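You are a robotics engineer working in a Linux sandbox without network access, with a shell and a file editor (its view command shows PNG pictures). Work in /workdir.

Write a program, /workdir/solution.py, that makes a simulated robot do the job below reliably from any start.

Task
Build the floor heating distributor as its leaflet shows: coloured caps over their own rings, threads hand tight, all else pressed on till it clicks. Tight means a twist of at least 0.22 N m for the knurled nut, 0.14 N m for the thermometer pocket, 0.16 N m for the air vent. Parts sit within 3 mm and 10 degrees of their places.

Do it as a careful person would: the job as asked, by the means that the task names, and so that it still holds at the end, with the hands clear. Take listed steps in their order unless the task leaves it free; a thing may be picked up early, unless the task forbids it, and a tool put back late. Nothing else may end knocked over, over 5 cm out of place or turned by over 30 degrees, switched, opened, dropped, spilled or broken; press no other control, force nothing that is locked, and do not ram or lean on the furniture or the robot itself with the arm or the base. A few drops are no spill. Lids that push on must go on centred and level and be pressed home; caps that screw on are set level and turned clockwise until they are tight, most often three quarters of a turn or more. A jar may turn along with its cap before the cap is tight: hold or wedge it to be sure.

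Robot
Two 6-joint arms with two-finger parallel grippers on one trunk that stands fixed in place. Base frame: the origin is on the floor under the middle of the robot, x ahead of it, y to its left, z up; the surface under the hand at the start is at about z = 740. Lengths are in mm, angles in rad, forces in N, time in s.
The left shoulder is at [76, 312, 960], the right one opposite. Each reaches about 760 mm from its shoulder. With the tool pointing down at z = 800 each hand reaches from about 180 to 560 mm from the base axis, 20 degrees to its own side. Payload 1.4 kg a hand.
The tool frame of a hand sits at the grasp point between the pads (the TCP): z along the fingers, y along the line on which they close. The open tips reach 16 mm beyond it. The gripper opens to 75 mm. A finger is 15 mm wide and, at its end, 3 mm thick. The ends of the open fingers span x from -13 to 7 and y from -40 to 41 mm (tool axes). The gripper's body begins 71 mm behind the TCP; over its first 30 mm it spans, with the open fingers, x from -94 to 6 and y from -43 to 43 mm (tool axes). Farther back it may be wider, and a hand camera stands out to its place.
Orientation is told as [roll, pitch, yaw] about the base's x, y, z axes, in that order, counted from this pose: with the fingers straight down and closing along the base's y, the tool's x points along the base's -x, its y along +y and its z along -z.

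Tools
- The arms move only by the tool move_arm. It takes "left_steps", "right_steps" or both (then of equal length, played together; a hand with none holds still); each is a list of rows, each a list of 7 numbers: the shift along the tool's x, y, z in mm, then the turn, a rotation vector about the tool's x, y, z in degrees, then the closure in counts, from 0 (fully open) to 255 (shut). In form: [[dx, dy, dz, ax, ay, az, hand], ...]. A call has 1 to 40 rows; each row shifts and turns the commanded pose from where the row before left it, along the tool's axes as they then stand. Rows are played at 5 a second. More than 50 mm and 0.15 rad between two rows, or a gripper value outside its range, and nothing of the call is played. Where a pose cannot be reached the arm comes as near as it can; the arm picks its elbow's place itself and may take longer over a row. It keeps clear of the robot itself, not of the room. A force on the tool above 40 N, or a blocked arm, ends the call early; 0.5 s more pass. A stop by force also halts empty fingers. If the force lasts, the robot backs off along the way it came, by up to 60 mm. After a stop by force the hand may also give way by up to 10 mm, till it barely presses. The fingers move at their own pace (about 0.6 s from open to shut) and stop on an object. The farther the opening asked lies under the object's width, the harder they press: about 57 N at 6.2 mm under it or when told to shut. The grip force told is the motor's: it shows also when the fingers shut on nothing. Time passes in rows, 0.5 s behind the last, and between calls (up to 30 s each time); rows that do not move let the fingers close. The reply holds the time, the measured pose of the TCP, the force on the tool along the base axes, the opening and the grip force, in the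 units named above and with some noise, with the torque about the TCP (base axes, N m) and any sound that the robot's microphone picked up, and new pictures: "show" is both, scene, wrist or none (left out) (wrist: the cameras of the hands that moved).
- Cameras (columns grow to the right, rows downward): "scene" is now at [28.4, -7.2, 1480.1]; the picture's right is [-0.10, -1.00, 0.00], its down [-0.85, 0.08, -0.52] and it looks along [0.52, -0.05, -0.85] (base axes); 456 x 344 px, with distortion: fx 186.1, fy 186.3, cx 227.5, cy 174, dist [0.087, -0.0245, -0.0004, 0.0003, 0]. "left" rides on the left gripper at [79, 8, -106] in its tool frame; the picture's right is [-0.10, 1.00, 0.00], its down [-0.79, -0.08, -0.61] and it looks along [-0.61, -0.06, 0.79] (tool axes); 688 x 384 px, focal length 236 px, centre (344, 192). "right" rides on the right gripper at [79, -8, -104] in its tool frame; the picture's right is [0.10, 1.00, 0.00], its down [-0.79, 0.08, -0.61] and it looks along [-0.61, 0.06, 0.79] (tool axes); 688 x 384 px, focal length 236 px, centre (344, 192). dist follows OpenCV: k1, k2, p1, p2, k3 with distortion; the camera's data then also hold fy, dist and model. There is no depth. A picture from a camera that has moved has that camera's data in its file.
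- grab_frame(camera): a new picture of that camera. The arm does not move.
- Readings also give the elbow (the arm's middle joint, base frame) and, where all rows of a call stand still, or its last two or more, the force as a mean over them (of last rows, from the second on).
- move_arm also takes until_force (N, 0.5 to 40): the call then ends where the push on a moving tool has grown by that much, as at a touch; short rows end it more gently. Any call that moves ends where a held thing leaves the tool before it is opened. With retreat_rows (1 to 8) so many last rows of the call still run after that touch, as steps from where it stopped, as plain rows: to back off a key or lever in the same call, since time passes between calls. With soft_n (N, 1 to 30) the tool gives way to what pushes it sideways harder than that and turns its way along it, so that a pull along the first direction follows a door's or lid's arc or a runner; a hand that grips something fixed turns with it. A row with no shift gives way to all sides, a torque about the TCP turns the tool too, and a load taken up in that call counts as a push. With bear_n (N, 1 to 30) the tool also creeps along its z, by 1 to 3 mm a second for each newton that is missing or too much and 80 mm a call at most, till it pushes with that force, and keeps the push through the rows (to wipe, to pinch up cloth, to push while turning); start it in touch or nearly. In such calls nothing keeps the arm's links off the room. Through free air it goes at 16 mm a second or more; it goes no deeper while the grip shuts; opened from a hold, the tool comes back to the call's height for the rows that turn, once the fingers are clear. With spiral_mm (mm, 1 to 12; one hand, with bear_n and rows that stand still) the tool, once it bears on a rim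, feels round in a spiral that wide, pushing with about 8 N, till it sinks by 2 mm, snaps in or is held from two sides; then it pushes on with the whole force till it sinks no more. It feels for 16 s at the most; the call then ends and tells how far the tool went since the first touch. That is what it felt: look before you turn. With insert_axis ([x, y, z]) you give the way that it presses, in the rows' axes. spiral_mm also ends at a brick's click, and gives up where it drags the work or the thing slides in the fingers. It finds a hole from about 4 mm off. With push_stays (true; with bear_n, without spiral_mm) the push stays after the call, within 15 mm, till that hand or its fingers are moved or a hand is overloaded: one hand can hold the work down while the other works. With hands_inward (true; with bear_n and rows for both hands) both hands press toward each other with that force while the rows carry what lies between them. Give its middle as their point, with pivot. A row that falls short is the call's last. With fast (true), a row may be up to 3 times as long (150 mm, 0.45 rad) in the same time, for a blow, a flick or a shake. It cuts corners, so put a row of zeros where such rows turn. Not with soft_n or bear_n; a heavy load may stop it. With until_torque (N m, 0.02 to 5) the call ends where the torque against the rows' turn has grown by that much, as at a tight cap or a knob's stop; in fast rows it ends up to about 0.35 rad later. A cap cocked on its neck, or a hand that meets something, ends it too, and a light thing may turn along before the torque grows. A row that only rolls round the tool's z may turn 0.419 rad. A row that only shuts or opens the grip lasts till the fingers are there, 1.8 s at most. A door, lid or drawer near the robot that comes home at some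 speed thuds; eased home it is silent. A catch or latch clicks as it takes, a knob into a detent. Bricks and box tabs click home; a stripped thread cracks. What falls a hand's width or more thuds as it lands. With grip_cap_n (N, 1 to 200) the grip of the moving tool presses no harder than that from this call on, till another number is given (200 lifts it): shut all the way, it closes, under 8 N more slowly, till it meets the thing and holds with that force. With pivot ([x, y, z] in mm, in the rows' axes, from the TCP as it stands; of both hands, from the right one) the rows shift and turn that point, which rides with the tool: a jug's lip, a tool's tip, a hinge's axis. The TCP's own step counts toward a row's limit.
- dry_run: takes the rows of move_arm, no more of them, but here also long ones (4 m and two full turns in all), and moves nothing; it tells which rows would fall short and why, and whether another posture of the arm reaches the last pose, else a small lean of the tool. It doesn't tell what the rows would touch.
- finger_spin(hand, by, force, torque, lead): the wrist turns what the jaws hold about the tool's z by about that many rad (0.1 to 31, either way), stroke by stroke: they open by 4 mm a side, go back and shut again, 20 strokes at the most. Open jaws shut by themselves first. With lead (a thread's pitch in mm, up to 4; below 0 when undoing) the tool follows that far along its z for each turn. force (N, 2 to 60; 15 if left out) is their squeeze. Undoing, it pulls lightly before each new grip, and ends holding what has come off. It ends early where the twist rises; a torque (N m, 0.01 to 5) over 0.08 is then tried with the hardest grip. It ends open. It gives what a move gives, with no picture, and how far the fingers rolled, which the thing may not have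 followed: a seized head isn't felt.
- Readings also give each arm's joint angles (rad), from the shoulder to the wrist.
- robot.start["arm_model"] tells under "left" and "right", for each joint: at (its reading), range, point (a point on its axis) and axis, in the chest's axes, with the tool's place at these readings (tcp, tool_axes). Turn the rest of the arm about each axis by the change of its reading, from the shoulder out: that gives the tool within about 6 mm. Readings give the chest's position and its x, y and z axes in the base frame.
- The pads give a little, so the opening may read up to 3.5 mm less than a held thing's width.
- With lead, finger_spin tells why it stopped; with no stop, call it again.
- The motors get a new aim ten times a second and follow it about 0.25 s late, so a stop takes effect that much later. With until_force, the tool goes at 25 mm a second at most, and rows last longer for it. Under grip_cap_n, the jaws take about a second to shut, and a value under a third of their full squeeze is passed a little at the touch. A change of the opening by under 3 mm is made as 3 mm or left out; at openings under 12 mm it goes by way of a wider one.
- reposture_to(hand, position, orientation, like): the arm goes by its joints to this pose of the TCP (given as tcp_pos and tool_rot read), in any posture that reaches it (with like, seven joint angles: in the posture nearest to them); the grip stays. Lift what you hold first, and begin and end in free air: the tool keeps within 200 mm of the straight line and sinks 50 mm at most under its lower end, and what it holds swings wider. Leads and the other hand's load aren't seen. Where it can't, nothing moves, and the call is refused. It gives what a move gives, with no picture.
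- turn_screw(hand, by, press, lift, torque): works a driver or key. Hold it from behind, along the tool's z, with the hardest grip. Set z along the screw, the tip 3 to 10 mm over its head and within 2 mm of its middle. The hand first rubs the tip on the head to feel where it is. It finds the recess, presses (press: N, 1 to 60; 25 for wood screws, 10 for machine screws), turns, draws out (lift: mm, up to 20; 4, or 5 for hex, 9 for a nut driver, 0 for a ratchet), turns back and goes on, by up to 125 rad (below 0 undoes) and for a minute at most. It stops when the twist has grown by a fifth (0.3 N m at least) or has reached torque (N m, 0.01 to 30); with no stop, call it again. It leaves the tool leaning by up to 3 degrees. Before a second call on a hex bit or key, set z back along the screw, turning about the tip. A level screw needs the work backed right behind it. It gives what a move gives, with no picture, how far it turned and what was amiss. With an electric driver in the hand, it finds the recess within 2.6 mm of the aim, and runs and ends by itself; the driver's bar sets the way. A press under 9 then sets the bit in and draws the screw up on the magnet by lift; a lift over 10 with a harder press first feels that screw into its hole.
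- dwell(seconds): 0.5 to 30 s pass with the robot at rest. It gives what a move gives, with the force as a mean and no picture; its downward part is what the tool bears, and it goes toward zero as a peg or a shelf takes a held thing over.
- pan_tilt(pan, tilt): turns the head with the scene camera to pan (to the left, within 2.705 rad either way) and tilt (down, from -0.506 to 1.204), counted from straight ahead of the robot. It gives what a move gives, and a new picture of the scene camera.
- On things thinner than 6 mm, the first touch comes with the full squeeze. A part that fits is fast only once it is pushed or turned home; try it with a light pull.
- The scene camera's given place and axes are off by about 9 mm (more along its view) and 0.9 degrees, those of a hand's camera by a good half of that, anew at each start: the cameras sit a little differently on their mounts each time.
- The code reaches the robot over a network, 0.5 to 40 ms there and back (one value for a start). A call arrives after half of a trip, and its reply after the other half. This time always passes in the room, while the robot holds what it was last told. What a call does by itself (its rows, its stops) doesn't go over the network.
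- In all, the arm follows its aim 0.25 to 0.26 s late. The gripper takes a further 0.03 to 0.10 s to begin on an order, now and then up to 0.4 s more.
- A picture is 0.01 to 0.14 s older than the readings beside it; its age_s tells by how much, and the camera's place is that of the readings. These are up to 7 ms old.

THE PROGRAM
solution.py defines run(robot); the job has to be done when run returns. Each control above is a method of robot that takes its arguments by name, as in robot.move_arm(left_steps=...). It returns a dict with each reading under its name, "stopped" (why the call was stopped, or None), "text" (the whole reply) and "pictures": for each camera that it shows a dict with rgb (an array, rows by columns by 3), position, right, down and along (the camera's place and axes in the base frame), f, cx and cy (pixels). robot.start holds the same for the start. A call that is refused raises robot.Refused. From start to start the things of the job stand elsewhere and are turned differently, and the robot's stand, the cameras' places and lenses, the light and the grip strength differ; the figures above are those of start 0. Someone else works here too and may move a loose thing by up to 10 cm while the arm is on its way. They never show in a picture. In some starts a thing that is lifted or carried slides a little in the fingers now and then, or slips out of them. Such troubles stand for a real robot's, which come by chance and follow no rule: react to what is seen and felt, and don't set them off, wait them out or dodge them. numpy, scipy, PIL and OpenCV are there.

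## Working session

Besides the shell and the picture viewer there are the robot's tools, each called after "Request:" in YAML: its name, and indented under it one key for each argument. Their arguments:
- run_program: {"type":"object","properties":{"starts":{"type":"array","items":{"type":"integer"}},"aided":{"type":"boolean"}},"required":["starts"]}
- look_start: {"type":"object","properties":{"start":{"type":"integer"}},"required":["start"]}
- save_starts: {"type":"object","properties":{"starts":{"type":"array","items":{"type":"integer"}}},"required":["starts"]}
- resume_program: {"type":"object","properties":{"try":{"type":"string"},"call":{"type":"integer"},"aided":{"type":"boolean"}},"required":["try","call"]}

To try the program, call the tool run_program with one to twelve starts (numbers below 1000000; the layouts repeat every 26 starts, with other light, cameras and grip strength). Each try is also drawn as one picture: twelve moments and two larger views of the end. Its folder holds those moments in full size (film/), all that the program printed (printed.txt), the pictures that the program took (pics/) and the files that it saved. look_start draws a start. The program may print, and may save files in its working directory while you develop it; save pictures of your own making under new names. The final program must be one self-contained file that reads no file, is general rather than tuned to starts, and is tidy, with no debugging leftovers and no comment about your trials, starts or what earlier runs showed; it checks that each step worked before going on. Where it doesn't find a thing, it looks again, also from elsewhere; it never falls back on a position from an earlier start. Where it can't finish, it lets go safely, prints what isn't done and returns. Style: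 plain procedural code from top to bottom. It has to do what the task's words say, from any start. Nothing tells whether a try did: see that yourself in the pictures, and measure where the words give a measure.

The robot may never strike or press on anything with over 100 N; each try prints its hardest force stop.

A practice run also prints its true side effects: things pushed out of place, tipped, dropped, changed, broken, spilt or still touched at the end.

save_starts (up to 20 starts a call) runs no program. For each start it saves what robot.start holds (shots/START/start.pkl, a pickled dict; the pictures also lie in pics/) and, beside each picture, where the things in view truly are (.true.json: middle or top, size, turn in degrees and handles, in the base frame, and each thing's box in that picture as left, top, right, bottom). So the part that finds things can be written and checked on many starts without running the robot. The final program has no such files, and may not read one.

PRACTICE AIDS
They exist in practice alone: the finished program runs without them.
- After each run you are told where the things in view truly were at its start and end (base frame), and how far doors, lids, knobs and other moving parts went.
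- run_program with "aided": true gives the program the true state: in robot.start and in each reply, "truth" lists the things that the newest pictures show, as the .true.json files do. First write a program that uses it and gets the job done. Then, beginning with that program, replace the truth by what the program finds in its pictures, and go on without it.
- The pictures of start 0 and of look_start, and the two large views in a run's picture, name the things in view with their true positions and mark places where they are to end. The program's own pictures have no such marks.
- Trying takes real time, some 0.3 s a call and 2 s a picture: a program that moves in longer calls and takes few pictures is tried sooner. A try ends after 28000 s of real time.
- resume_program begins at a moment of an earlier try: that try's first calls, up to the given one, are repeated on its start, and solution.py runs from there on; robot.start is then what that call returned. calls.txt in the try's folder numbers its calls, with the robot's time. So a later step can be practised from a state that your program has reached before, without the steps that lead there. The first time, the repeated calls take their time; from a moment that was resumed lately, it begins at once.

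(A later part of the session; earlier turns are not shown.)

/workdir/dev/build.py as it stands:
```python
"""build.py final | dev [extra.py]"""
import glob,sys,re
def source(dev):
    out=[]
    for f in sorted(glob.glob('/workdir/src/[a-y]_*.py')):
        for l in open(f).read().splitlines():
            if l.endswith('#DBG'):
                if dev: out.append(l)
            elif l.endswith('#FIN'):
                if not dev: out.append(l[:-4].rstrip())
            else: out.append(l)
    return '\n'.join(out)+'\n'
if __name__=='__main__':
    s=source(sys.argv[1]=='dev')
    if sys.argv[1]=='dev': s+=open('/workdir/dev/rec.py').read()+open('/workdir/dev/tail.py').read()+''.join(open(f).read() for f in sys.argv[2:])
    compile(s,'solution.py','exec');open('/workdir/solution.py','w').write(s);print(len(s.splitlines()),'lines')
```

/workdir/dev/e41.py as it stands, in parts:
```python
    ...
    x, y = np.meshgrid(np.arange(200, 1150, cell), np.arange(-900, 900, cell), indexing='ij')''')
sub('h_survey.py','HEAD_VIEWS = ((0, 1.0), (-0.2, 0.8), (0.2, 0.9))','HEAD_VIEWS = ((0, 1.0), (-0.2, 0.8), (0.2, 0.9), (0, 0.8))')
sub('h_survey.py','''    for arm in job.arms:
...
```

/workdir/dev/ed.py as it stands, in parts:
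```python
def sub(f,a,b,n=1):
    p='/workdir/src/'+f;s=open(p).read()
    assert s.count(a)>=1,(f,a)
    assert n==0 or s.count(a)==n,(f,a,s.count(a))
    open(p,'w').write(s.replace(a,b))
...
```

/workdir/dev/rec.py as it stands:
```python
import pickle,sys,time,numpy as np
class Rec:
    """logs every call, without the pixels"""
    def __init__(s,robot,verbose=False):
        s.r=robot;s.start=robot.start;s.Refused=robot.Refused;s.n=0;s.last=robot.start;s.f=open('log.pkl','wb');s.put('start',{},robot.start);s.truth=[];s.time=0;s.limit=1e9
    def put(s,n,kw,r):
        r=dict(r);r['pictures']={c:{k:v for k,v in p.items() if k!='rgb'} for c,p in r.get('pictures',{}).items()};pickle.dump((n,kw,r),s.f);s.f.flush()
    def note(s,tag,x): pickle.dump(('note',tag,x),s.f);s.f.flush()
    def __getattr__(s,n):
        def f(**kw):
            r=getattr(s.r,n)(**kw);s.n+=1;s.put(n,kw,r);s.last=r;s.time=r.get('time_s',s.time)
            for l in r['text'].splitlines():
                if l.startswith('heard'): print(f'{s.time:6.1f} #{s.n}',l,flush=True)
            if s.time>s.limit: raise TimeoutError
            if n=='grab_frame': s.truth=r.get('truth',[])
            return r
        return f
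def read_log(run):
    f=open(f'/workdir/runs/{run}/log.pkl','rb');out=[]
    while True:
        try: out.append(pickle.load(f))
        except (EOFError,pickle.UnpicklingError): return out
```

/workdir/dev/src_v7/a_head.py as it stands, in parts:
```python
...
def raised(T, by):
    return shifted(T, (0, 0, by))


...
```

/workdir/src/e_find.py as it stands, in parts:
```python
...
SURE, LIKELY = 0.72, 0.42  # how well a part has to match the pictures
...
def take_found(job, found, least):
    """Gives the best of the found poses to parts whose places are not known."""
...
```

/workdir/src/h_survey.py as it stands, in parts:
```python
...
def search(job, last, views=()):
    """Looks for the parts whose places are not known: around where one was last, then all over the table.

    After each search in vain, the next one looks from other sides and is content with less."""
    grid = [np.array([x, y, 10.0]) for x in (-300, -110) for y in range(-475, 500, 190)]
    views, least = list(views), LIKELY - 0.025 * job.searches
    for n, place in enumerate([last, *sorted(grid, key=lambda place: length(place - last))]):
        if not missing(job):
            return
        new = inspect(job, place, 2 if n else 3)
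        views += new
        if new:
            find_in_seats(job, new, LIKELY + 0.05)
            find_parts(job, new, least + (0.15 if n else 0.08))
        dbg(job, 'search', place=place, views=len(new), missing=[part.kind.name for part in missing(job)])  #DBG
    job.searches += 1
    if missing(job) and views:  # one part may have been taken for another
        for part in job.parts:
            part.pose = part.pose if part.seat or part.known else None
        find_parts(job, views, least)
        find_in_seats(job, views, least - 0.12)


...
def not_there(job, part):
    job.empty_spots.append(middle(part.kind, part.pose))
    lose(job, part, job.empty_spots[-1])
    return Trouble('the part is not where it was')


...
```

```bash
cd /workdir; python3 dev/build.py dev; cd dev; cat fake.py; OMP_NUM_THREADS=1 timeout 500 python3 fake.py 5; tail -5 /tmp/fake5/out.txt; grep -c done /tmp/fake5/out.txt
```

```text
2149 lines
"""a rough stand-in for the robot, to catch mistakes of logic"""
from lib import *
from t26 import setup
import lib
def col(g,a,b): return np.array([g*np.exp(a),g,g*np.exp(-b)])
COL={'board':col(140,-.1,.03),'table':col(160,.17,.25),'wood':col(150,.2,.28),'brass':col(135,.22,.75),'steel':col(175,0,0),'red':col(45,1.4,.2),'orange':col(95,.8,.85),'yellow':col(170,.18,1.4),'green':col(130,-.75,.75),'blue':col(75,-.7,-.95),'black':col(45,0,0),'bore':col(3,0,0)}
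TAB=solid(block('table',-450,330,-900,900,-40,TABLE))
def render(things,cam,size,f,rng):
    w,h=size;depth=np.full((h,w),1e9,np.float32);im=np.full((h,w,3),90,np.float32)
    u,v=np.meshgrid((np.arange(w)+.5-w/2)/f,(np.arange(h)+.5-h/2)/f);u=u.astype(np.float32);v=v.astype(np.float32);light=cam[:3,:3].T@unit([-.4,.3,1])
    for shape,pose in things:
        T=inverse(cam)@pose
        for (stuff,lo,hi),pl in zip(shape.pieces,shape.planes):
            c=carry(T,np.vstack([lo,hi]))
            if c[:,2].max()<5: continue
            if c[:,2].min()<5: x0,y0,x1,y1=0,0,w,h
            else:
                uv=c[:,:2]/c[:,2:]*f+(w/2,h/2);x0,y0=np.clip(uv.min(0)-1,0,(w,h)).astype(int);x1,y1=np.clip(uv.max(0)+2,0,(w,h)).astype(int)
            if x1<=x0 or y1<=y0: continue
            n=(pl[:,:3]@T[:3,:3].T).astype(np.float32);d=(pl[:,3]+n@T[:3,3]).astype(np.float32);U,V=u[y0:y1,x0:x1],v[y0:y1,x0:x1]
            near=np.zeros(U.shape,np.float32);far=np.full(U.shape,1e9,np.float32);sh=np.zeros(U.shape,np.float32)
            for nk,dk in zip(n,d):
                rate=nk[0]*U+nk[1]*V+nk[2]+1e-9;t=dk/rate;m=(rate<0)&(t>near);near[m]=t[m];sh[m]=.68+.32*float(nk@light);far=np.where(rate>0,np.minimum(far,t),far)
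            m=(near<far)&(near>5)&(near<depth[y0:y1,x0:x1]);depth[y0:y1,x0:x1][m]=near[m];im[y0:y1,x0:x1][m]=sh[m][:,None]*COL[stuff]
    return np.clip(cv2.GaussianBlur(im,(0,0),.7)+rng.normal(0,1,(h,w,1)),0,255).astype(np.uint8)
class Fake:
    class Refused(Exception): pass
    def __init__(s,n,slip=0,shove=0,seed=0):
        j,off=setup(n);s.rng=np.random.default_rng(n+100*seed);s.arms=j.arms;s.parts=j.parts;s.layout=n;s.t=0;s.off=np.r_[off,749];s.seats=leaflet();s.slip,s.shove=slip,shove;s.heard=[];s.cpu=time.process_time();s.n=0
        for p in s.parts: p.turn=0;p.fast=False;p.need=s.rng.uniform(8,26);p.shoved=False;p.peak=0
        for a in s.arms: a.q=posture(a,250,450,990,0,0);a.cmd=chain(a.side,a.q)[0];a.free=a.q;a.qt=a.q;a.width=75.;a.part=None;a.F=np.zeros(3);a.tz=0;a.g=0
        s.start=s.reply(None);cam=frame(np.array([28,-7,1480])-s.off,np.array([[0,-1,0],[-.853,0,-.522],[.522,0,-.853]]).T)
        s.start['pictures']={'scene':dict(rgb=render(s.things(),cam,(456,344),186,s.rng),position=cam[:3,3]+s.off+s.rng.normal(0,4,3),right=cam[:3,0],down=cam[:3,1],along=cam[:3,2],f=186,cx=228,cy=172)}
    def pan_tilt(s,pan,tilt): return s.start
    def things(s): return [(TAB,np.eye(4)),(FIXTURE,np.eye(4))]+[(p.kind.shape,p.pose) for p in s.parts]
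    def reply(s,stop,extra=''):
        s.t+=time.process_time()-s.cpu;r=dict(stopped=stop,text='\n'.join([extra]+['heard: '+h for h in s.heard]),time_s=round(s.t,1),pictures={});s.heard=[]
        for a in s.arms:
            T=chain(a.side,a.q)[0];R=T[:3,:3]@DOWN
            r.update({a.name+'_tcp_pos':T[:3,3].round(1),a.name+'_tool_rot':np.round([np.arctan2(R[2,1],R[2,2]),-np.arcsin(R[2,0]),np.arctan2(R[1,0],R[0,0])],3),a.name+'_gripper_width':a.width-1.2*(a.part is not None),a.name+'_contact_force':a.F+s.rng.normal(0,1.5,3),a.name+'_ft_torque':np.array([0,0,a.tz+s.rng.normal(.04,.03)])})
        s.cpu=time.process_time();return r
    def grab_frame(s,camera):
        s.t+=time.process_time()-s.cpu+.1;a=s.arms[camera=='right'];T=true_pose(a,a.qt)
        rgb=render(s.things()+[(solid(gripper(a.width)),T)],T@camera_mount(a),(688,384),236,s.rng);s.cpu=time.process_time();s.last_pic=rgb
        return dict(text='',pictures={camera:dict(rgb=rgb,f=236,cx=344,cy=192)},truth=[dict(name={'vent':'air vent','tip':'vent cap'}.get(p.kind.name,p.kind.name),centre=middle(p.kind,p.pose)+s.off,tilt=round(angle(p.pose[:3,2],EZ)/DEG),yaw=0) for p in s.parts])
    def lay(s,p,spread=0):
        tilt=angle(p.pose[:3,2],EZ)/DEG;t=min(p.kind.rests,key=lambda r:abs(r-tilt)) if not spread else s.rng.choice(p.kind.rests);c=middle(p.kind,p.pose)
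        if spread:
            from_=free_spots(p.kind,height_map(s,(p,)));c=from_[length(from_[:,:2]-c[:2]-s.rng.normal(0,spread,2)).argmin()]
        ax=p.pose[:3,2] if 0<t<180 else p.pose[:3,0]*(1 if t==0 else -1);Q=resting(p.kind,c,np.arctan2(ax[1],ax[0]),t*DEG)
        if not spread and (abs(t-tilt)>4 or abs(middle(p.kind,Q)[2]-c[2])>3): print('FAKE: set down badly',p.kind.name,tilt,middle(p.kind,Q)[2]-c[2])
        p.pose=Q
    def row(s,a,g):
        q,bend=joints_for(a.side,a.cmd);bad=bend<0 or (q<JOINT_LOW).any() or (q>JOINT_HIGH).any();q=np.clip(q,JOINT_LOW,JOINT_HIGH)
        f=np.array([.08,.1,.2,.35,.35,.35])*DEG;a.free=np.clip(a.free,q-f,q+f);a.q=a.qt=a.free;a.F=np.zeros(3);a.tz=0;T=true_pose(a,a.qt);p=a.part
        if p:
            if not p.seat and s.rng.random()<s.slip and middle(p.kind,p.pose)[2]>45:
                if s.rng.random()<.5: print('FAKE: slide');a.hold=shifted(turned(a.hold,(0,0,9),s.rng.normal(0,.1)*EY),-s.rng.uniform(2,5)*T[2,:3]*(1,0,1))
                else: print('FAKE: drop');s.lay(p,40);a.part=None;a.width=0;s.heard.append('thud');return 'the held thing left the tool'
            P=T@a.hold;foot_=P[:3,3];J=levers(a,a.q,foot_);C=1000*J.T@(GIVE[:,None]*J);F=np.zeros(3)
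            seat=p.seat or next((t for t in s.seats if t.kind is p.kind and length((foot_-t.pose[:3,3])[:2])<14 and t.part is None and P[2,2]>.9),None)
            if seat and foot_[2]<seat.mouth or p.fast:
                stop=seat.pose[2,3]+seat.loose*(1-min(p.turn/1080,1))*(not p.fast);F=np.array([0,0,(seat.mouth-foot_[2])/C[2,2]])
                if not p.seat and length((foot_+.6*C@F-seat.pose[:3,3])[:2])<1.2 and seat.mouth-foot_[2]<8: p.seat=seat;seat.part=p
                if p.seat:
                    d=np.r_[seat.pose[:2,3],stop]-foot_;F=np.linalg.solve(C,d)
                    if F[2]<0 and not(p.fast or p.turn>30): F=np.r_[np.linalg.solve(C[:2,:2],d[:2]),0]
                    if seat.clicks and F[2]>p.need and not p.fast: p.fast=True;s.heard.append('snap')
                    if seat.twist:
                        now=np.arctan2(-T[0,1],T[1,1])/DEG
                        if a.spin is not None: p.turn=max(p.turn+a.spin-now,0)
                        a.spin=now;a.tz=.02+min(max(p.turn-1080,0)*.037,.45);p.peak=max(p.peak,a.tz)
            else:
                if p.seat: p.seat.part=None;p.seat=None
                c=carry(P,p.kind.corners);F[2]=max((ground(c)-c[:,2]).max(),0)/C[2,2]
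            a.F=F;a.q=a.free+(J@F)/np.array([300,300,300,10,10,10]);a.qt=a.free+GIVE*(J@F);T=true_pose(a,a.qt);p.pose=T@a.hold
        w=75*(1-g/255)
        if g!=a.g: s.t+=.3
        a.g=g
        if p and w>a.width:
            a.part=None
            if p.seat:
                x=p.pose[:3,0];p.pose=raised(p.seat.pose,p.seat.loose*(1-min(p.turn/1080,1))*(not p.fast))@frame(turn=np.arctan2(x[1],x[0])*EZ);p.turn=min(p.turn,1080)
            else: s.lay(p)
        elif not p and w<a.width:
            for o in s.parts:
                if length(middle(o.kind,o.pose)-T[:3,3])<60:
                    pts=np.array([(x,y,z) for x in(-6,0,5) for z in(2,8,14) for y in np.arange(-a.width/2,a.width/2,.2)]);loc=carry(inverse(o.pose)@T,pts);ins=np.any([(loc@pl[:,:3].T-pl[:,3]).max(1)<0 for pl in o.kind.shape.planes],0)
                    if ins.any() and np.ptp(pts[ins,1])>max(w,a.span if a.part else 0): a.part=o;a.span=np.ptp(pts[ins,1]);a.hold=shifted(inverse(T)@o.pose,-(pts[ins,1].max()+pts[ins,1].min())/2*EY);a.spin=None
            if a.part: a.width=a.span
        if not a.part: a.width=w
        pts=carry(T,HAND[:,:3]+(HAND[:,3:4]+HAND[:,4:5])*a.width*EY)
        if pts[:,2].min()<130:
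            for shape,pose in s.things():
                if not(a.part and pose is a.part.pose) and (shape in(FIXTURE,TAB) if False else True) and (shape is FIXTURE or shape is TAB or length(pose[:3,3]-T[:3,3])<220):
                    loc=carry(inverse(pose),pts[pts[:,2]<130])
                    if any(((loc@shape.planes[k][:,:3].T-shape.planes[k][:,3]).max(1)<-1).any() for k in np.flatnonzero((length(loc[:,None]-shape.balls[:,:3])<shape.balls[:,3]).any(0))): print('FAKE: hand touches',shape.pieces[0][0],T[:3,3].round(),'call',s.n)
        for o in s.parts:
            if not o.shoved and not o.seat and not a.part and length(middle(o.kind,o.pose)-T[:3,3])<120:
                o.shoved=True
                if s.rng.random()<s.shove: print('FAKE: shove',o.kind.name);keep=o.pose;s.lay(o,50)
        return 'reach' if bad else None
    def move_arm(s,left_steps=None,right_steps=None,until_torque=None):
        s.t+=time.process_time()-s.cpu;s.n+=1;a=s.arms[left_steps is None];rows=left_steps or right_steps;assert 0<len(rows)<=40;stop=None;extra=''
        for r in rows:
            if length(np.array(r[:3]))>50 or length(np.array(r[3:6]))*DEG>.15: raise s.Refused(f'row too long {r}')
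        for r in rows:
            a.cmd=a.cmd@nudge(np.r_[r[:3],np.array(r[3:6])*DEG]);s.t+=.2;why=s.row(a,r[6])
            if why=='reach': extra='out of reach'
            elif why: stop=why;break
            if until_torque and a.tz>until_torque: stop='the torque grew by the amount asked';a.part.turn=1080;break
        if stop: a.cmd=chain(a.side,a.q)[0];a.tz=0
        s.t+=.5;s.cpu=time.process_time();return s.reply(stop,extra)
if __name__=='__main__':
    import os;n=int(sys.argv[1]);F=Fake(n,*map(float,sys.argv[2:4]));os.makedirs(f'/tmp/fake{n}',exist_ok=True);os.chdir(f'/tmp/fake{n}')
    if len(sys.argv)>4: exec(open(sys.argv[4]).read(),vars(lib))
    lib.run(F);print([(t.kind.name,t.part and (t.part.fast or round(t.part.peak,2))) for t in F.seats],flush=True)
1955.1 #1087 check_seat kind=handle mark=0.98 off=[ 0.46 -0.   -0.16 -0.   -0.01 -0.01] TRUE-EST=[ 0.  0. -0.] t0 y0
1955.1 #1087 done kind=handle
The distributor is built.
END 1960.6 real 98 cpu 89
[('insert', 0), ('insert', 0), ('insert', 0), ('insert', 0), ('nut', np.float64(0.37)), ('nut', np.float64(0.37)), ('nut', np.float64(0.39)), ('nut', np.float64(0.39)), ('red', True), ('yellow', True), ('green', True), ('blue', True), ('pocket', np.float64(0.27)), ('vent', np.float64(0.29)), ('dial', True), ('tip', True), ('handle', True)]
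17
```

```bash
cd /workdir/dev; cat > /tmp/h1.py <<'E'
_sis=seen_in_seat
def seen_in_seat(job,views,seat,rises,spread):
    m,p=_sis(job,views,seat,rises,spread)
    if seat is job.seats[5] and job.searches==0: m=0.31
    if seat is job.seats[5] and job.searches==1 and len(rises)>2: m=0.31
    return m,p
E
cat > /tmp/h2.py <<'E'
_sis=seen_in_seat;_fp=find_parts;_take=take;ST={'n':0}
def seen_in_seat(job,views,seat,rises,spread):
    m,p=_sis(job,views,seat,rises,spread)
    if seat is job.seats[5] and ST['n']==1 and job.searches<=1: m,p=0.4,raised(seat.pose,4.5)
    return m,p
def take(job,plan):
    if plan.seat is job.seats[5] and ST['n']==0:
        ST['n']=1;raise not_there(job,plan.part)
    return _take(job,plan)
def find_parts(job,views,least=LIKELY):
    if ST['n']==1 and job.searches<=1: return
    return _fp(job,views,least)
E
(OMP_NUM_THREADS=1 timeout 560 python3 fake.py 6 0 0 /tmp/h1.py >/dev/null 2>&1 &); OMP_NUM_THREADS=1 timeout 560 python3 fake.py 7 0 0 /tmp/h2.py; sleep 20; for n in 6 7; do grep -E 'trouble|search|done|END|Trace|Error|FAKE|Not' /tmp/fake$n/out.txt | cut -c1-150 | awk '!/search/ || ++n%6==0'; done
```

```text
 106.9 #74 done kind=insert
 139.3 #98 done kind=insert
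 170.9 #122 done kind=insert
 204.9 #146 done kind=insert
 370.1 #227 done kind=nut
 421.8 #255 trouble text=the part is not in its seat
 485.3 #286 search place=[-300.  -95.   10.] views=2 missing=['nut']
 540.5 #315 search place=[-300.  475.   10.] views=2 missing=['nut']
 724.9 #398 done kind=nut
 935.3 #507 done kind=nut
1113.9 #596 done kind=nut
1155.7 #622 done kind=red
1185.4 #645 done kind=yellow
1218.4 #668 done kind=green
1262.9 #694 done kind=blue
1485.9 #811 done kind=pocket
1648.8 #889 done kind=vent
1691.2 #918 done kind=dial
1744.7 #951 done kind=tip
1811.3 #992 done kind=handle
END 1816.2 real 93 cpu 89
 109.0 #74 done kind=insert
 149.2 #99 done kind=insert
 188.9 #124 done kind=insert
 254.1 #166 done kind=insert
 432.1 #249 done kind=nut
 432.1 #249 trouble text=the part is not where it was
 483.3 #278 search place=[-300. -475.   10.] views=2 missing=['nut']
 527.0 #303 search place=[-110.  475.   10.] views=2 missing=['nut']
 549.5 #315 trouble text=the jaws closed to 21 mm on a part of 34 mm
 608.3 #342 search place=[-300.   95.   10.] views=2 missing=['nut', 'nut', 'nut', 'red', 'yellow', 'green', 'blue', 'pocket', 'vent', 'dial', 'tip', 
 668.4 #371 search place=[-110. -475.   10.] views=2 missing=['nut', 'nut', 'nut', 'red', 'yellow', 'green', 'blue', 'pocket', 'vent', 'dial', 'tip', 
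 917.0 #500 done kind=nut
1114.1 #604 done kind=nut
1297.7 #700 done kind=nut
1339.1 #725 done kind=red
1384.7 #751 done kind=yellow
1416.2 #774 done kind=green
1447.3 #798 done kind=blue
1668.1 #917 done kind=pocket
1843.1 #1003 done kind=vent
1883.9 #1031 done kind=dial
1935.2 #1063 done kind=tip
FAKE: set down badly handle 4.9785892658846445 -0.7869485552674433
2006.1 #1105 done kind=handle
END 2011.8 real 99 cpu 95
```

```bash
cd /workdir/dev; PYTHONPATH=. python3 - <<'E'
from ed import *
sub('h_survey.py','''        for part in job.parts:
            part.pose = part.pose if part.seat or part.known else None
        find_parts(job, views, least)
''','''        unsure = [part for part in job.parts if part.pose is not None and not part.seat and not part.known]
        earlier = [(SURE, part.pose, part.kind) for part in unsure]
        for part in unsure:
            part.pose = None
        find_parts(job, views, least)
        take_found(job, earlier, least)
''')
E
cd /workdir; python3 dev/build.py dev; cd dev; OMP_NUM_THREADS=1 timeout 560 python3 fake.py 6 0.002 0.1 /tmp/h1.py; grep -E 'trouble|search|done|END|Trace|Error|FAKE|Not' /tmp/fake6/out.txt | cut -c1-150 | awk '!/search/ || ++n%6==0'
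```

```text
2152 lines
FAKE: shove pocket
 106.6 #74 done kind=insert
 139.0 #98 done kind=insert
 170.6 #122 done kind=insert
 204.4 #146 done kind=insert
 384.5 #239 done kind=nut
 436.4 #267 trouble text=the part is not in its seat
 499.9 #298 search place=[-300.  -95.   10.] views=2 missing=['nut']
 555.0 #327 search place=[-300.  475.   10.] views=2 missing=['nut']
 753.2 #422 done kind=nut
 978.3 #542 done kind=nut
1172.1 #644 done kind=nut
FAKE: slide
1216.8 #671 done kind=red
1246.5 #694 done kind=yellow
1279.5 #717 done kind=green
1323.9 #743 done kind=blue
1552.4 #859 done kind=pocket
1715.2 #937 done kind=vent
FAKE: drop
1736.1 #948 trouble text=the held thing left the tool
1807.0 #1001 done kind=dial
1860.9 #1034 done kind=tip
1927.4 #1075 done kind=handle
END 1932.3 real 90 cpu 90
```

Request:
run_program:
  starts: [1014,1016,1017,1022,1025,1026,1027,1028,1029,1030,1031,1032]
  aided: true

```text
start 1014: the program ran to its end; ended at 1892 s after 980 calls; force stops 0; side effects: none; picture: runs/030_start1014/film.png
truly, at the start (base frame, mm): valve insert middle [700.0, 298.0, 779.0], turned 93.0 degrees; valve insert middle [658.0, 429.0, 770.0], turned -64.0 degrees; valve insert middle [697.0, 381.0, 779.0], turned 141.0 degrees; valve insert middle [566.0, 247.0, 779.0], turned -163.0 degrees; knurled nut middle [484.0, -433.0, 749.0], turned -64.0 degrees; knurled nut middle [563.0, -426.0, 758.0], turned -11.0 degrees; knurled nut middle [658.0, -380.0, 758.0], turned 101.0 degrees; knurled nut middle [652.0, -468.0, 758.0], turned -50.0 degrees; red valve cap middle [556.0, 4.0, 760.0], turned 162.0 degrees; yellow valve cap middle [382.0, 248.0, 751.0], turned -124.0 degrees; green valve cap middle [473.0, -140.0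, 751.0], turned 67.0 degrees; blue valve cap middle [475.0, 6.0, 751.0], turned 18.0 degrees; thermometer pocket middle [485.0, 190.0, 753.0], turned -51.0 degrees; dial thermometer middle [469.0, 75.0, 762.0], turned -163.0 degrees; air vent middle [557.0, -371.0, 765.0], turned 41.0 degrees; vent cap middle [532.0, -142.0, 757.0], turned 174.0 degrees
truly, at the end (base frame, mm): valve insert middle [690.0, -34.0, 825.0], turned -94.0 degrees; valve insert middle [690.0, 28.0, 825.0], turned -179.0 degrees; knurled nut middle [690.0, 28.0, 818.0], turned -40.0 degrees; knurled nut middle [690.0, -158.0, 818.0], turned -64.0 degrees; knurled nut middle [690.0, -96.0, 818.0], turned 119.0 degrees; knurled nut middle [690.0, -34.0, 818.0], turned -21.0 degrees; red valve cap middle [690.0, 28.0, 853.0], turned 150.0 degrees; yellow valve cap middle [690.0, -34.0, 853.0], turned -112.0 degrees; green valve cap middle [689.0, -96.0, 853.0], turned 69.0 degrees; blue valve cap middle [689.0, -158.0, 853.0], turned 0.0 degrees; thermometer pocket middle [690.0, 90.0, 798.0], turned 67.0 degrees; dial thermometer middle [690.0, 90.0, 811.0], turned -155.0 degrees; air vent middle [690.0, -220.0, 827.0], turned -168.0 degrees; vent cap middle [690.0, -220.0, 858.0], turned 163.0 degrees; butterfly handle middle [690.0, 153.0, 821.0], turned 90.0 degrees; yellow t-shirt middle [441.0, 668.0, 772.0], its own corners (two of the hem, then the upper outer ends) [[445.0, 589.0, 741.0], [437.0, 661.0, 741.0], [539.0, 717.0, 741.0], [364.0, 613.0, 741.0]], the middle of its top edge [463.0, 752.0, 745.0], 20% lying open

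start 1016: the program ran to its end; ended at 1849 s after 995 calls; force stops 0; side effects: none; picture: runs/030_start1016/film.png
truly, at the start (base frame, mm): valve insert middle [367.0, 463.0, 752.0], turned 52.0 degrees; valve insert middle [567.0, 395.0, 779.0], turned -16.0 degrees; valve insert middle [405.0, 198.0, 770.0], turned -131.0 degrees; valve insert middle [608.0, 465.0, 779.0], turned -179.0 degrees; knurled nut middle [457.0, -285.0, 758.0], turned -90.0 degrees; knurled nut middle [442.0, -345.0, 758.0], turned 26.0 degrees; knurled nut middle [524.0, -285.0, 758.0], turned -90.0 degrees; knurled nut middle [524.0, -352.0, 758.0], turned -90.0 degrees; red valve cap middle [369.0, 31.0, 751.0], turned -157.0 degrees; yellow valve cap middle [619.0, 385.0, 760.0], turned -114.0 degrees; green valve cap middle [374.0, -262.0, 751.0], turned -177.0 degrees; blue valve cap middle [440.0, -4.0, 760.0], turned 31.0 degrees; thermometer pocket middle [392.0, 379.0, 751.0], turned 40.0 degrees; dial thermometer middle [361.0, 349.0, 762.0], turned 84.0 degrees; air vent middle [609.0, -223.0, 765.0], turned 178.0 degrees; vent cap middle [299.0, -74.0, 748.0], turned 83.0 degrees
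truly, at the end (base frame, mm): valve insert middle [588.0, -59.0, 825.0], turned 163.0 degrees; valve insert middle [588.0, 4.0, 825.0], turned -52.0 degrees; valve insert middle [589.0, 128.0, 825.0], turned -131.0 degrees; valve insert middle [589.0, 66.0, 825.0], turned 133.0 degrees; knurled nut middle [589.0, 4.0, 818.0], turned -72.0 degrees; knurled nut middle [589.0, 66.0, 818.0], turned 123.0 degrees; knurled nut middle [589.0, -58.0, 818.0], turned -86.0 degrees; knurled nut middle [589.0, 128.0, 818.0], turned -58.0 degrees; red valve cap middle [589.0, 128.0, 853.0], turned -130.0 degrees; yellow valve cap middle [589.0, 66.0, 853.0], turned -145.0 degrees; green valve cap middle [588.0, 4.0, 853.0], turned -150.0 degrees; blue valve cap middle [588.0, -59.0, 853.0], turned 4.0 degrees; thermometer pocket middle [589.0, 190.0, 798.0], turned -103.0 degrees; dial thermometer middle [589.0, 190.0, 811.0], turned 25.0 degrees; air vent middle [589.0, -120.0, 827.0], turned 2.0 degrees; vent cap middle [589.0, -120.0, 858.0], turned 19.0 degrees

start 1017: the program ran to its end; ended at 2045 s after 1062 calls; force stops 0; side effects: none; picture: runs/030_start1017/film.png
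truly, at the start (base frame, mm): valve insert middle [508.0, 295.0, 770.0], turned -137.0 degrees; valve insert middle [689.0, 177.0, 779.0], turned 109.0 degrees; valve insert middle [496.0, 348.0, 770.0], turned 65.0 degrees; valve insert middle [624.0, 408.0, 770.0], turned 73.0 degrees; knurled nut middle [646.0, -479.0, 758.0], turned -33.0 degrees; knurled nut middle [433.0, -499.0, 749.0], turned -49.0 degrees; knurled nut middle [516.0, -536.0, 754.0], turned 167.0 degrees; knurled nut middle [580.0, -525.0, 758.0], turned -161.0 degrees; red valve cap middle [435.0, -12.0, 751.0], turned 40.0 degrees; yellow valve cap middle [567.0, 221.0, 760.0], turned 132.0 degrees; green valve cap middle [520.0, -391.0, 757.0], turned -123.0 degrees; blue valve cap middle [482.0, -163.0, 751.0], turned 28.0 degrees; thermometer pocket middle [503.0, 202.0, 751.0], turned 100.0 degrees; dial thermometer middle [547.0, 14.0, 771.0], turned -102.0 degrees; air vent middle [663.0, -366.0, 765.0], turned 4.0 degrees; vent cap middle [447.0, -238.0, 748.0], turned 128.0 degrees
truly, at the end (base frame, mm): valve insert middle [690.0, -22.0, 825.0], turned -160.0 degrees; valve insert middle [690.0, -84.0, 825.0], turned 38.0 degrees; knurled nut middle [690.0, -22.0, 818.0], turned -5.0 degrees; knurled nut middle [690.0, -84.0, 818.0], turned -13.0 degrees; knurled nut middle [690.0, -208.0, 818.0], turned -82.0 degrees; knurled nut middle [690.0, -146.0, 818.0], turned -137.0 degrees; red valve cap middle [690.0, -22.0, 853.0], turned -22.0 degrees; yellow valve cap middle [690.0, -84.0, 853.0], turned 101.0 degrees; green valve cap middle [690.0, -146.0, 853.0], turned -16.0 degrees; blue valve cap middle [690.0, -208.0, 853.0], turned 21.0 degrees; thermometer pocket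 middle [690.0, 40.0, 798.0], turned 34.0 degrees; dial thermometer middle [690.0, 40.0, 811.0], turned 151.0 degrees; air vent middle [690.0, -270.0, 827.0], turned -96.0 degrees; butterfly handle middle [690.0, 103.0, 821.0], turned 90.0 degrees; yellow t-shirt middle [441.0, 618.0, 772.0], its own corners (two of the hem, then the upper outer ends) [[445.0, 539.0, 741.0], [437.0, 611.0, 741.0], [539.0, 667.0, 741.0], [364.0, 563.0, 741.0]], the middle of its top edge [463.0, 702.0, 745.0], 20% lying open; steel cup middle [230.0, -820.0, 779.0], turned 0.0 degrees

start 1022: the program ran to its end; ended at 1887 s after 950 calls; force stops 0; side effects: none; picture: runs/030_start1022/film.png
truly, at the start (base frame, mm): valve insert middle [701.0, 367.0, 779.0], turned -81.0 degrees; valve insert middle [463.0, 228.0, 770.0], turned 13.0 degrees; valve insert middle [476.0, 169.0, 752.0], turned -108.0 degrees; valve insert middle [473.0, 103.0, 770.0], turned 146.0 degrees; knurled nut middle [472.0, -385.0, 749.0], turned 128.0 degrees; knurled nut middle [566.0, -463.0, 758.0], turned 65.0 degrees; knurled nut middle [562.0, -378.0, 758.0], turned -146.0 degrees; knurled nut middle [624.0, -474.0, 758.0], turned 99.0 degrees; red valve cap middle [443.0, -32.0, 751.0], turned -58.0 degrees; yellow valve cap middle [422.0, 164.0, 751.0], turned -113.0 degrees; green valve cap middle [440.0, -152.0, 751.0], turned 166.0 degrees; blue valve cap middle [500.0, 36.0, 751.0], turned -23.0 degrees; thermometer pocket middle [525.0, 250.0, 754.0], turned -53.0 degrees; dial thermometer middle [460.0, 357.0, 762.0], turned -36.0 degrees; air vent middle [625.0, -310.0, 785.0], turned -90.0 degrees; vent cap middle [420.0, -216.0, 748.0], turned 144.0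 degrees
truly, at the end (base frame, mm): valve insert middle [690.0, 28.0, 825.0], turned -2.0 degrees; valve insert middle [690.0, -35.0, 825.0], turned 134.0 degrees; knurled nut middle [690.0, -158.0, 818.0], turned 142.0 degrees; knurled nut middle [690.0, -34.0, 818.0], turned 95.0 degrees; knurled nut middle [690.0, -96.0, 818.0], turned -132.0 degrees; knurled nut middle [690.0, 28.0, 818.0], turned 107.0 degrees; red valve cap middle [690.0, 28.0, 853.0], turned -39.0 degrees; yellow valve cap middle [690.0, -35.0, 853.0], turned -138.0 degrees; green valve cap middle [690.0, -96.0, 853.0], turned 167.0 degrees; blue valve cap middle [690.0, -158.0, 853.0], turned -45.0 degrees; thermometer pocket middle [690.0, 90.0, 798.0], turned 35.0 degrees; dial thermometer middle [690.0, 90.0, 811.0], turned -67.0 degrees; air vent middle [690.0, -220.0, 827.0], turned -72.0 degrees; vent cap middle [690.0, -220.0, 858.0], turned 138.0 degrees; butterfly handle middle [691.0, 153.0, 821.0], turned 90.0 degrees; yellow t-shirt middle [441.0, 668.0, 772.0], its own corners (two of the hem, then the upper outer ends) [[445.0, 589.0, 741.0], [437.0, 661.0, 741.0], [539.0, 717.0, 741.0], [364.0, 613.0, 741.0]], the middle of its top edge [463.0, 752.0, 745.0], 20% lying open

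start 1025: the program ran to its end; ended at 1755 s after 921 calls; force stops 0; side effects: none; picture: runs/030_start1025/film.png
truly, at the start (base frame, mm): valve insert middle [487.0, 532.0, 770.0], turned 169.0 degrees; valve insert middle [491.0, 368.0, 779.0], turned 20.0 degrees; valve insert middle [365.0, 239.0, 770.0], turned 111.0 degrees; valve insert middle [371.0, 351.0, 770.0], turned -178.0 degrees; knurled nut middle [483.0, -366.0, 758.0], turned 91.0 degrees; knurled nut middle [371.0, -398.0, 749.0], turned -86.0 degrees; knurled nut middle [508.0, -272.0, 758.0], turned 106.0 degrees; knurled nut middle [554.0, -382.0, 758.0], turned -56.0 degrees; red valve cap middle [385.0, 129.0, 751.0], turned 135.0 degrees; yellow valve cap middle [564.0, 379.0, 760.0], turned 55.0 degrees; green valve cap middle [374.0, -83.0, 751.0], turned 152.0 degrees; blue valve cap middle [347.0, 49.0, 751.0], turned -104.0 degrees; thermometer pocket middle [401.0, 330.0, 751.0], turned 40.0 degrees; dial thermometer middle [441.0, 165.0, 771.0], turned -172.0 degrees; air vent middle [392.0, -349.0, 756.0], turned 70.0 degrees; vent cap middle [442.0, -147.0, 757.0], turned -171.0 degrees
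truly, at the end (base frame, mm): valve insert middle [590.0, 128.0, 825.0], turned 121.0 degrees; valve insert middle [590.0, 65.0, 825.0], turned -4.0 degrees; valve insert middle [590.0, 4.0, 825.0], turned 82.0 degrees; valve insert middle [590.0, -58.0, 825.0], turned 79.0 degrees; knurled nut middle [590.0, 128.0, 818.0], turned 130.0 degrees; knurled nut middle [589.0, -58.0, 818.0], turned -119.0 degrees; knurled nut middle [590.0, 66.0, 818.0], turned 122.0 degrees; knurled nut middle [590.0, 4.0, 818.0], turned -28.0 degrees; red valve cap middle [590.0, 128.0, 853.0], turned 143.0 degrees; yellow valve cap middle [590.0, 65.0, 853.0], turned 64.0 degrees; green valve cap middle [590.0, 4.0, 853.0], turned 175.0 degrees; blue valve cap middle [590.0, -58.0, 853.0], turned -132.0 degrees; thermometer pocket middle [590.0, 190.0, 798.0], turned 148.0 degrees; dial thermometer middle [590.0, 190.0, 811.0], turned 123.0 degrees; air vent middle [589.0, -120.0, 827.0], turned 44.0 degrees; vent cap middle [589.0, -120.0, 858.0], turned -172.0 degrees

start 1026: the program ran to its end; ended at 1944 s after 1014 calls; force stops 0; side effects: none; picture: runs/030_start1026/film.png
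truly, at the start (base frame, mm): valve insert middle [449.0, 340.0, 770.0], turned -38.0 degrees; valve insert middle [527.0, 215.0, 779.0], turned -165.0 degrees; valve insert middle [561.0, 556.0, 770.0], turned -41.0 degrees; valve insert middle [655.0, 449.0, 779.0], turned -15.0 degrees; knurled nut middle [549.0, -345.0, 758.0], turned 171.0 degrees; knurled nut middle [473.0, -387.0, 754.0], turned 138.0 degrees; knurled nut middle [581.0, -266.0, 758.0], turned -180.0 degrees; knurled nut middle [443.0, -292.0, 749.0], turned 34.0 degrees; red valve cap middle [413.0, -7.0, 751.0], turned 49.0 degrees; yellow valve cap middle [625.0, 334.0, 760.0], turned 161.0 degrees; green valve cap middle [421.0, -81.0, 751.0], turned -86.0 degrees; blue valve cap middle [495.0, 120.0, 760.0], turned -40.0 degrees; thermometer pocket middle [420.0, 277.0, 753.0], turned 139.0 degrees; dial thermometer middle [511.0, 317.0, 771.0], turned 53.0 degrees; air vent middle [518.0, -272.0, 765.0], turned 74.0 degrees; vent cap middle [449.0, -154.0, 748.0], turned 30.0 degrees
truly, at the end (base frame, mm): valve insert middle [639.0, 3.0, 825.0], turned -109.0 degrees; valve insert middle [639.0, -58.0, 825.0], turned -49.0 degrees; valve insert middle [639.0, 65.0, 825.0], turned -100.0 degrees; valve insert middle [640.0, 128.0, 825.0], turned -39.0 degrees; knurled nut middle [640.0, 65.0, 818.0], turned -157.0 degrees; knurled nut middle [639.0, -59.0, 818.0], turned -106.0 degrees; knurled nut middle [639.0, 3.0, 818.0], turned -161.0 degrees; knurled nut middle [640.0, 127.0, 818.0], turned 77.0 degrees; red valve cap middle [640.0, 128.0, 853.0], turned 78.0 degrees; yellow valve cap middle [639.0, 65.0, 853.0], turned 160.0 degrees; green valve cap middle [639.0,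 3.0, 853.0], turned -90.0 degrees; blue valve cap middle [639.0, -58.0, 853.0], turned -55.0 degrees; thermometer pocket middle [640.0, 189.0, 798.0], turned 81.0 degrees; dial thermometer middle [640.0, 189.0, 811.0], turned 46.0 degrees; air vent middle [639.0, -121.0, 827.0], turned 180.0 degrees; vent cap middle [639.0, -121.0, 858.0], turned -35.0 degrees

start 1027: the program ran to its end; ended at 1957 s after 1032 calls; force stops 0; side effects: none; picture: runs/030_start1027/film.png
truly, at the start (base frame, mm): valve insert middle [431.0, 321.0, 770.0], turned 4.0 degrees; valve insert middle [509.0, 82.0, 779.0], turned 60.0 degrees; valve insert middle [446.0, 384.0, 770.0], turned -15.0 degrees; valve insert middle [457.0, 68.0, 770.0], turned -69.0 degrees; knurled nut middle [411.0, -438.0, 749.0], turned -124.0 degrees; knurled nut middle [490.0, -391.0, 758.0], turned -26.0 degrees; knurled nut middle [574.0, -385.0, 758.0], turned -90.0 degrees; knurled nut middle [488.0, -497.0, 755.0], turned -164.0 degrees; red valve cap middle [536.0, 14.0, 760.0], turned 179.0 degrees; yellow valve cap middle [650.0, 305.0, 760.0], turned -157.0 degrees; green valve cap middle [505.0, -185.0, 760.0], turned -163.0 degrees; blue valve cap middle [468.0, -19.0, 757.0], turned 56.0 degrees; thermometer pocket middle [526.0, 230.0, 762.0], turned 139.0 degrees; dial thermometer middle [461.0, 241.0, 762.0], turned 44.0 degrees; air vent middle [590.0, -443.0, 765.0], turned 166.0 degrees; vent cap middle [443.0, -328.0, 748.0], turned 122.0 degrees
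truly, at the end (base frame, mm): valve insert middle [638.0, 27.0, 825.0], turned -23.0 degrees; valve insert middle [638.0, -35.0, 825.0], turned 46.0 degrees; valve insert middle [639.0, -97.0, 825.0], turned -106.0 degrees; knurled nut middle [639.0, -97.0, 818.0], turned -92.0 degrees; knurled nut middle [639.0, -159.0, 818.0], turned -5.0 degrees; knurled nut middle [639.0, -35.0, 818.0], turned -58.0 degrees; knurled nut middle [639.0, 27.0, 818.0], turned -42.0 degrees; red valve cap middle [638.0, 27.0, 853.0], turned 175.0 degrees; yellow valve cap middle [638.0, -35.0, 853.0], turned -121.0 degrees; green valve cap middle [639.0, -97.0, 853.0], turned -161.0 degrees; blue valve cap middle [638.0, -159.0, 853.0], turned 73.0 degrees; thermometer pocket middle [639.0, 89.0, 798.0], turned 22.0 degrees; dial thermometer middle [639.0, 89.0, 811.0], turned 31.0 degrees; air vent middle [639.0, -221.0, 827.0], turned -163.0 degrees; vent cap middle [639.0, -221.0, 858.0], turned -79.0 degrees; butterfly handle middle [639.0, 152.0, 821.0], turned -91.0 degrees

start 1028: the program ran to its end; ended at 1839 s after 955 calls; force stops 0; side effects: none; picture: runs/030_start1028/film.png
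truly, at the start (base frame, mm): valve insert middle [616.0, 469.0, 770.0], turned 23.0 degrees; valve insert middle [639.0, 276.0, 779.0], turned -106.0 degrees; valve insert middle [427.0, 319.0, 770.0], turned 176.0 degrees; valve insert middle [589.0, 516.0, 770.0], turned -85.0 degrees; knurled nut middle [421.0, -351.0, 749.0], turned -1.0 degrees; knurled nut middle [541.0, -424.0, 758.0], turned -121.0 degrees; knurled nut middle [574.0, -335.0, 758.0], turned -90.0 degrees; knurled nut middle [607.0, -434.0, 758.0], turned 37.0 degrees; red valve cap middle [363.0, -16.0, 751.0], turned -157.0 degrees; yellow valve cap middle [368.0, 173.0, 751.0], turned -131.0 degrees; green valve cap middle [433.0, -130.0, 751.0], turned 161.0 degrees; blue valve cap middle [481.0, 55.0, 760.0], turned 152.0 degrees; thermometer pocket middle [624.0, 328.0, 762.0], turned 124.0 degrees; dial thermometer middle [446.0, 427.0, 762.0], turned -75.0 degrees; air vent middle [506.0, -351.0, 765.0], turned 155.0 degrees; vent cap middle [504.0, -175.0, 757.0], turned 126.0 degrees
truly, at the end (base frame, mm): valve insert middle [640.0, 16.0, 825.0], turned -134.0 degrees; valve insert middle [640.0, 78.0, 825.0], turned 155.0 degrees; valve insert middle [639.0, -47.0, 825.0], turned -127.0 degrees; knurled nut middle [639.0, -109.0, 818.0], turned -5.0 degrees; knurled nut middle [640.0, 77.0, 818.0], turned -91.0 degrees; knurled nut middle [639.0, -47.0, 818.0], turned -80.0 degrees; knurled nut middle [639.0, 15.0, 818.0], turned 74.0 degrees; red valve cap middle [640.0, 78.0, 853.0], turned -128.0 degrees; yellow valve cap middle [640.0, 16.0, 853.0], turned -157.0 degrees; green valve cap middle [639.0, -47.0, 853.0], turned 161.0 degrees; blue valve cap middle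 [639.0, -109.0, 853.0], turned 131.0 degrees; thermometer pocket middle [640.0, 139.0, 798.0], turned 75.0 degrees; dial thermometer middle [640.0, 139.0, 811.0], turned -108.0 degrees; air vent middle [639.0, -171.0, 827.0], turned -138.0 degrees; vent cap middle [639.0, -171.0, 858.0], turned 129.0 degrees; butterfly handle middle [640.0, 202.0, 821.0], turned -90.0 degrees

start 1029: the program ran to its end; ended at 2085 s after 1115 calls; force stops 0; side effects: none; picture: runs/030_start1029/film.png
truly, at the start (base frame, mm): valve insert middle [528.0, 597.0, 770.0], turned 101.0 degrees; valve insert middle [418.0, 475.0, 770.0], turned 117.0 degrees; valve insert middle [420.0, 341.0, 770.0], turned 115.0 degrees; knurled nut middle [425.0, -346.0, 749.0], turned -142.0 degrees; knurled nut middle [568.0, -241.0, 758.0], turned 166.0 degrees; knurled nut middle [608.0, -120.0, 758.0], turned -178.0 degrees; knurled nut middle [587.0, -324.0, 758.0], turned -33.0 degrees; red valve cap middle [386.0, 184.0, 751.0], turned 1.0 degrees; yellow valve cap middle [535.0, 267.0, 760.0], turned 167.0 degrees; green valve cap middle [335.0, -43.0, 751.0], turned -106.0 degrees; blue valve cap middle [382.0, 94.0, 751.0], turned 145.0 degrees; thermometer pocket middle [668.0, 461.0, 762.0], turned -4.0 degrees; dial thermometer middle [440.0, 399.0, 762.0], turned 28.0 degrees; air vent middle [453.0, -229.0, 756.0], turned -118.0 degrees; vent cap middle [406.0, -158.0, 748.0], turned -175.0 degrees; butterfly handle middle [425.0, -74.0, 749.0], turned -119.0 degrees
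truly, at the end (base frame, mm): valve insert middle [640.0, -7.0, 825.0], turned 37.0 degrees; valve insert middle [640.0, 55.0, 825.0], turned -79.0 degrees; valve insert middle [640.0, 179.0, 825.0], turned 80.0 degrees; valve insert middle [640.0, 117.0, 825.0], turned 88.0 degrees; knurled nut middle [640.0, 179.0, 818.0], turned -64.0 degrees; knurled nut middle [640.0, 117.0, 818.0], turned -133.0 degrees; knurled nut middle [640.0, -7.0, 818.0], turned -176.0 degrees; knurled nut middle [640.0, 55.0, 818.0], turned -13.0 degrees; red valve cap middle [640.0, 179.0, 853.0], turned 11.0 degrees; yellow valve cap middle [640.0, 117.0, 853.0], turned 88.0 degrees; green valve cap middle [640.0, 55.0, 853.0], turned -73.0 degrees; blue valve cap middle [640.0, -7.0, 853.0], turned 115.0 degrees; thermometer pocket middle [640.0, 241.0, 798.0], turned 46.0 degrees; dial thermometer middle [640.0, 241.0, 811.0], turned 7.0 degrees; air vent middle [640.0, -69.0, 827.0], turned -137.0 degrees; vent cap middle [640.0, -69.0, 858.0], turned 178.0 degrees

start 1030: the program ran to its end; ended at 1753 s after 916 calls; force stops 0; side effects: none; picture: runs/030_start1030/film.png
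truly, at the start (base frame, mm): valve insert middle [439.0, 403.0, 779.0], turned -29.0 degrees; valve insert middle [601.0, 381.0, 779.0], turned -15.0 degrees; valve insert middle [389.0, 319.0, 770.0], turned 105.0 degrees; valve insert middle [528.0, 441.0, 770.0], turned 147.0 degrees; knurled nut middle [297.0, -376.0, 749.0], turned 12.0 degrees; knurled nut middle [364.0, -477.0, 749.0], turned 12.0 degrees; knurled nut middle [446.0, -384.0, 758.0], turned -14.0 degrees; knurled nut middle [532.0, -496.0, 756.0], turned 75.0 degrees; red valve cap middle [320.0, -13.0, 751.0], turned 13.0 degrees; yellow valve cap middle [387.0, 143.0, 751.0], turned -166.0 degrees; green valve cap middle [379.0, -166.0, 751.0], turned -176.0 degrees; blue valve cap middle [467.0, 31.0, 760.0], turned 165.0 degrees; thermometer pocket middle [555.0, 233.0, 762.0], turned 22.0 degrees; dial thermometer middle [552.0, 302.0, 771.0], turned 108.0 degrees; air vent middle [437.0, -533.0, 756.0], turned -92.0 degrees; vent cap middle [308.0, -323.0, 748.0], turned -150.0 degrees
truly, at the end (base frame, mm): valve insert middle [590.0, 28.0, 825.0], turned -52.0 degrees; valve insert middle [590.0, -34.0, 825.0], turned 90.0 degrees; knurled nut middle [590.0, -158.0, 818.0], turned 124.0 degrees; knurled nut middle [590.0, -34.0, 818.0], turned 74.0 degrees; knurled nut middle [590.0, 28.0, 818.0], turned 14.0 degrees; knurled nut middle [590.0, -96.0, 818.0], turned 177.0 degrees; red valve cap middle [590.0, 28.0, 853.0], turned 68.0 degrees; yellow valve cap middle [590.0, -34.0, 853.0], turned 166.0 degrees; green valve cap middle [590.0, -96.0, 853.0], turned -178.0 degrees; blue valve cap middle [590.0, -158.0, 853.0], turned 140.0 degrees; thermometer pocket middle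 [590.0, 90.0, 798.0], turned 70.0 degrees; dial thermometer middle [590.0, 90.0, 811.0], turned 89.0 degrees; air vent middle [590.0, -220.0, 827.0], turned 4.0 degrees; vent cap middle [590.0, -220.0, 858.0], turned -45.0 degrees; butterfly handle middle [590.0, 153.0, 821.0], turned 89.0 degrees; yellow t-shirt middle [341.0, 668.0, 772.0], its own corners (two of the hem, then the upper outer ends) [[345.0, 589.0, 741.0], [337.0, 661.0, 741.0], [439.0, 717.0, 741.0], [264.0, 613.0, 741.0]], the middle of its top edge [363.0, 752.0, 745.0], 20% lying open

start 1031: the program ran to its end; ended at 2041 s after 1049 calls; force stops 0; side effects: none; picture: runs/030_start1031/film.png
truly, at the start (base frame, mm): valve insert middle [551.0, 242.0, 779.0], turned -114.0 degrees; valve insert middle [608.0, 456.0, 770.0], turned 147.0 degrees; valve insert middle [723.0, 288.0, 779.0], turned -171.0 degrees; valve insert middle [725.0, 348.0, 779.0], turned -180.0 degrees; knurled nut middle [558.0, -459.0, 758.0], turned 88.0 degrees; knurled nut middle [452.0, -385.0, 749.0], turned -17.0 degrees; knurled nut middle [462.0, -474.0, 749.0], turned 103.0 degrees; knurled nut middle [616.0, -479.0, 758.0], turned -167.0 degrees; red valve cap middle [571.0, -14.0, 760.0], turned 11.0 degrees; yellow valve cap middle [471.0, 111.0, 751.0], turned 166.0 degrees; green valve cap middle [430.0, -214.0, 751.0], turned 25.0 degrees; blue valve cap middle [458.0, -61.0, 751.0], turned 66.0 degrees; thermometer pocket middle [511.0, 451.0, 753.0], turned -24.0 degrees; dial thermometer middle [475.0, 178.0, 762.0], turned -169.0 degrees; air vent middle [625.0, -310.0, 785.0], turned -90.0 degrees; vent cap middle [484.0, -204.0, 748.0], turned 65.0 degrees
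truly, at the end (base frame, mm): valve insert middle [689.0, -34.0, 825.0], turned -134.0 degrees; valve insert middle [689.0, 27.0, 825.0], turned 101.0 degrees; knurled nut middle [689.0, 28.0, 818.0], turned 69.0 degrees; knurled nut middle [689.0, -96.0, 818.0], turned 8.0 degrees; knurled nut middle [689.0, -158.0, 818.0], turned 115.0 degrees; knurled nut middle [689.0, -34.0, 818.0], turned -133.0 degrees; red valve cap middle [689.0, 27.0, 853.0], turned 15.0 degrees; yellow valve cap middle [689.0, -34.0, 853.0], turned 145.0 degrees; green valve cap middle [689.0, -96.0, 853.0], turned 30.0 degrees; blue valve cap middle [689.0, -158.0, 853.0], turned 43.0 degrees; thermometer pocket middle [689.0, 90.0, 798.0], turned 70.0 degrees; dial thermometer middle [689.0, 90.0, 811.0], turned -175.0 degrees; air vent middle [689.0, -220.0, 827.0], turned -82.0 degrees; vent cap middle [689.0, -220.0, 858.0], turned 61.0 degrees; butterfly handle middle [689.0, 153.0, 821.0], turned 90.0 degrees; yellow t-shirt middle [441.0, 668.0, 772.0], its own corners (two of the hem, then the upper outer ends) [[445.0, 589.0, 741.0], [437.0, 661.0, 741.0], [539.0, 717.0, 741.0], [364.0, 613.0, 741.0]], the middle of its top edge [463.0, 752.0, 745.0], 20% lying open

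start 1032: the program ran to its end; ended at 1851 s after 995 calls; force stops 0; side effects: none; picture: runs/030_start1032/film.png
truly, at the start (base frame, mm): valve insert middle [580.0, 380.0, 779.0], turned 19.0 degrees; valve insert middle [409.0, 475.0, 770.0], turned 179.0 degrees; valve insert middle [591.0, 553.0, 779.0], turned 147.0 degrees; valve insert middle [451.0, 398.0, 779.0], turned -134.0 degrees; knurled nut middle [457.0, -235.0, 758.0], turned -90.0 degrees; knurled nut middle [340.0, -282.0, 749.0], turned -59.0 degrees; knurled nut middle [504.0, -293.0, 758.0], turned -148.0 degrees; knurled nut middle [558.0, -303.0, 758.0], turned -92.0 degrees; red valve cap middle [393.0, 32.0, 751.0], turned -108.0 degrees; yellow valve cap middle [384.0, 275.0, 751.0], turned 56.0 degrees; green valve cap middle [309.0, 0.0, 751.0], turned -102.0 degrees; blue valve cap middle [424.0, 122.0, 759.0], turned -48.0 degrees; thermometer pocket middle [443.0, 581.0, 753.0], turned 118.0 degrees; dial thermometer middle [622.0, 436.0, 771.0], turned 155.0 degrees; air vent middle [407.0, -252.0, 756.0], turned -97.0 degrees; vent cap middle [498.0, -137.0, 757.0], turned 59.0 degrees
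truly, at the end (base frame, mm): valve insert middle [590.0, 54.0, 825.0], turned -12.0 degrees; valve insert middle [589.0, -8.0, 825.0], turned 125.0 degrees; valve insert middle [590.0, 116.0, 825.0], turned 104.0 degrees; valve insert middle [590.0, 178.0, 825.0], turned -162.0 degrees; knurled nut middle [589.0, -8.0, 818.0], turned -79.0 degrees; knurled nut middle [590.0, 178.0, 818.0], turned -20.0 degrees; knurled nut middle [590.0, 116.0, 818.0], turned -117.0 degrees; knurled nut middle [589.0, 54.0, 818.0], turned -71.0 degrees; red valve cap middle [590.0, 178.0, 853.0], turned -84.0 degrees; yellow valve cap middle [590.0, 116.0, 853.0], turned 59.0 degrees; green valve cap middle [590.0, 54.0, 853.0], turned 2.0 degrees; blue valve cap middle [589.0, -8.0, 853.0], turned -155.0 degrees; thermometer pocket middle [590.0, 240.0, 798.0], turned 85.0 degrees; dial thermometer middle [590.0, 240.0, 811.0], turned -41.0 degrees; air vent middle [589.0, -70.0, 827.0], turned -150.0 degrees; vent cap middle [589.0, -70.0, 858.0], turned 95.0 degrees
```

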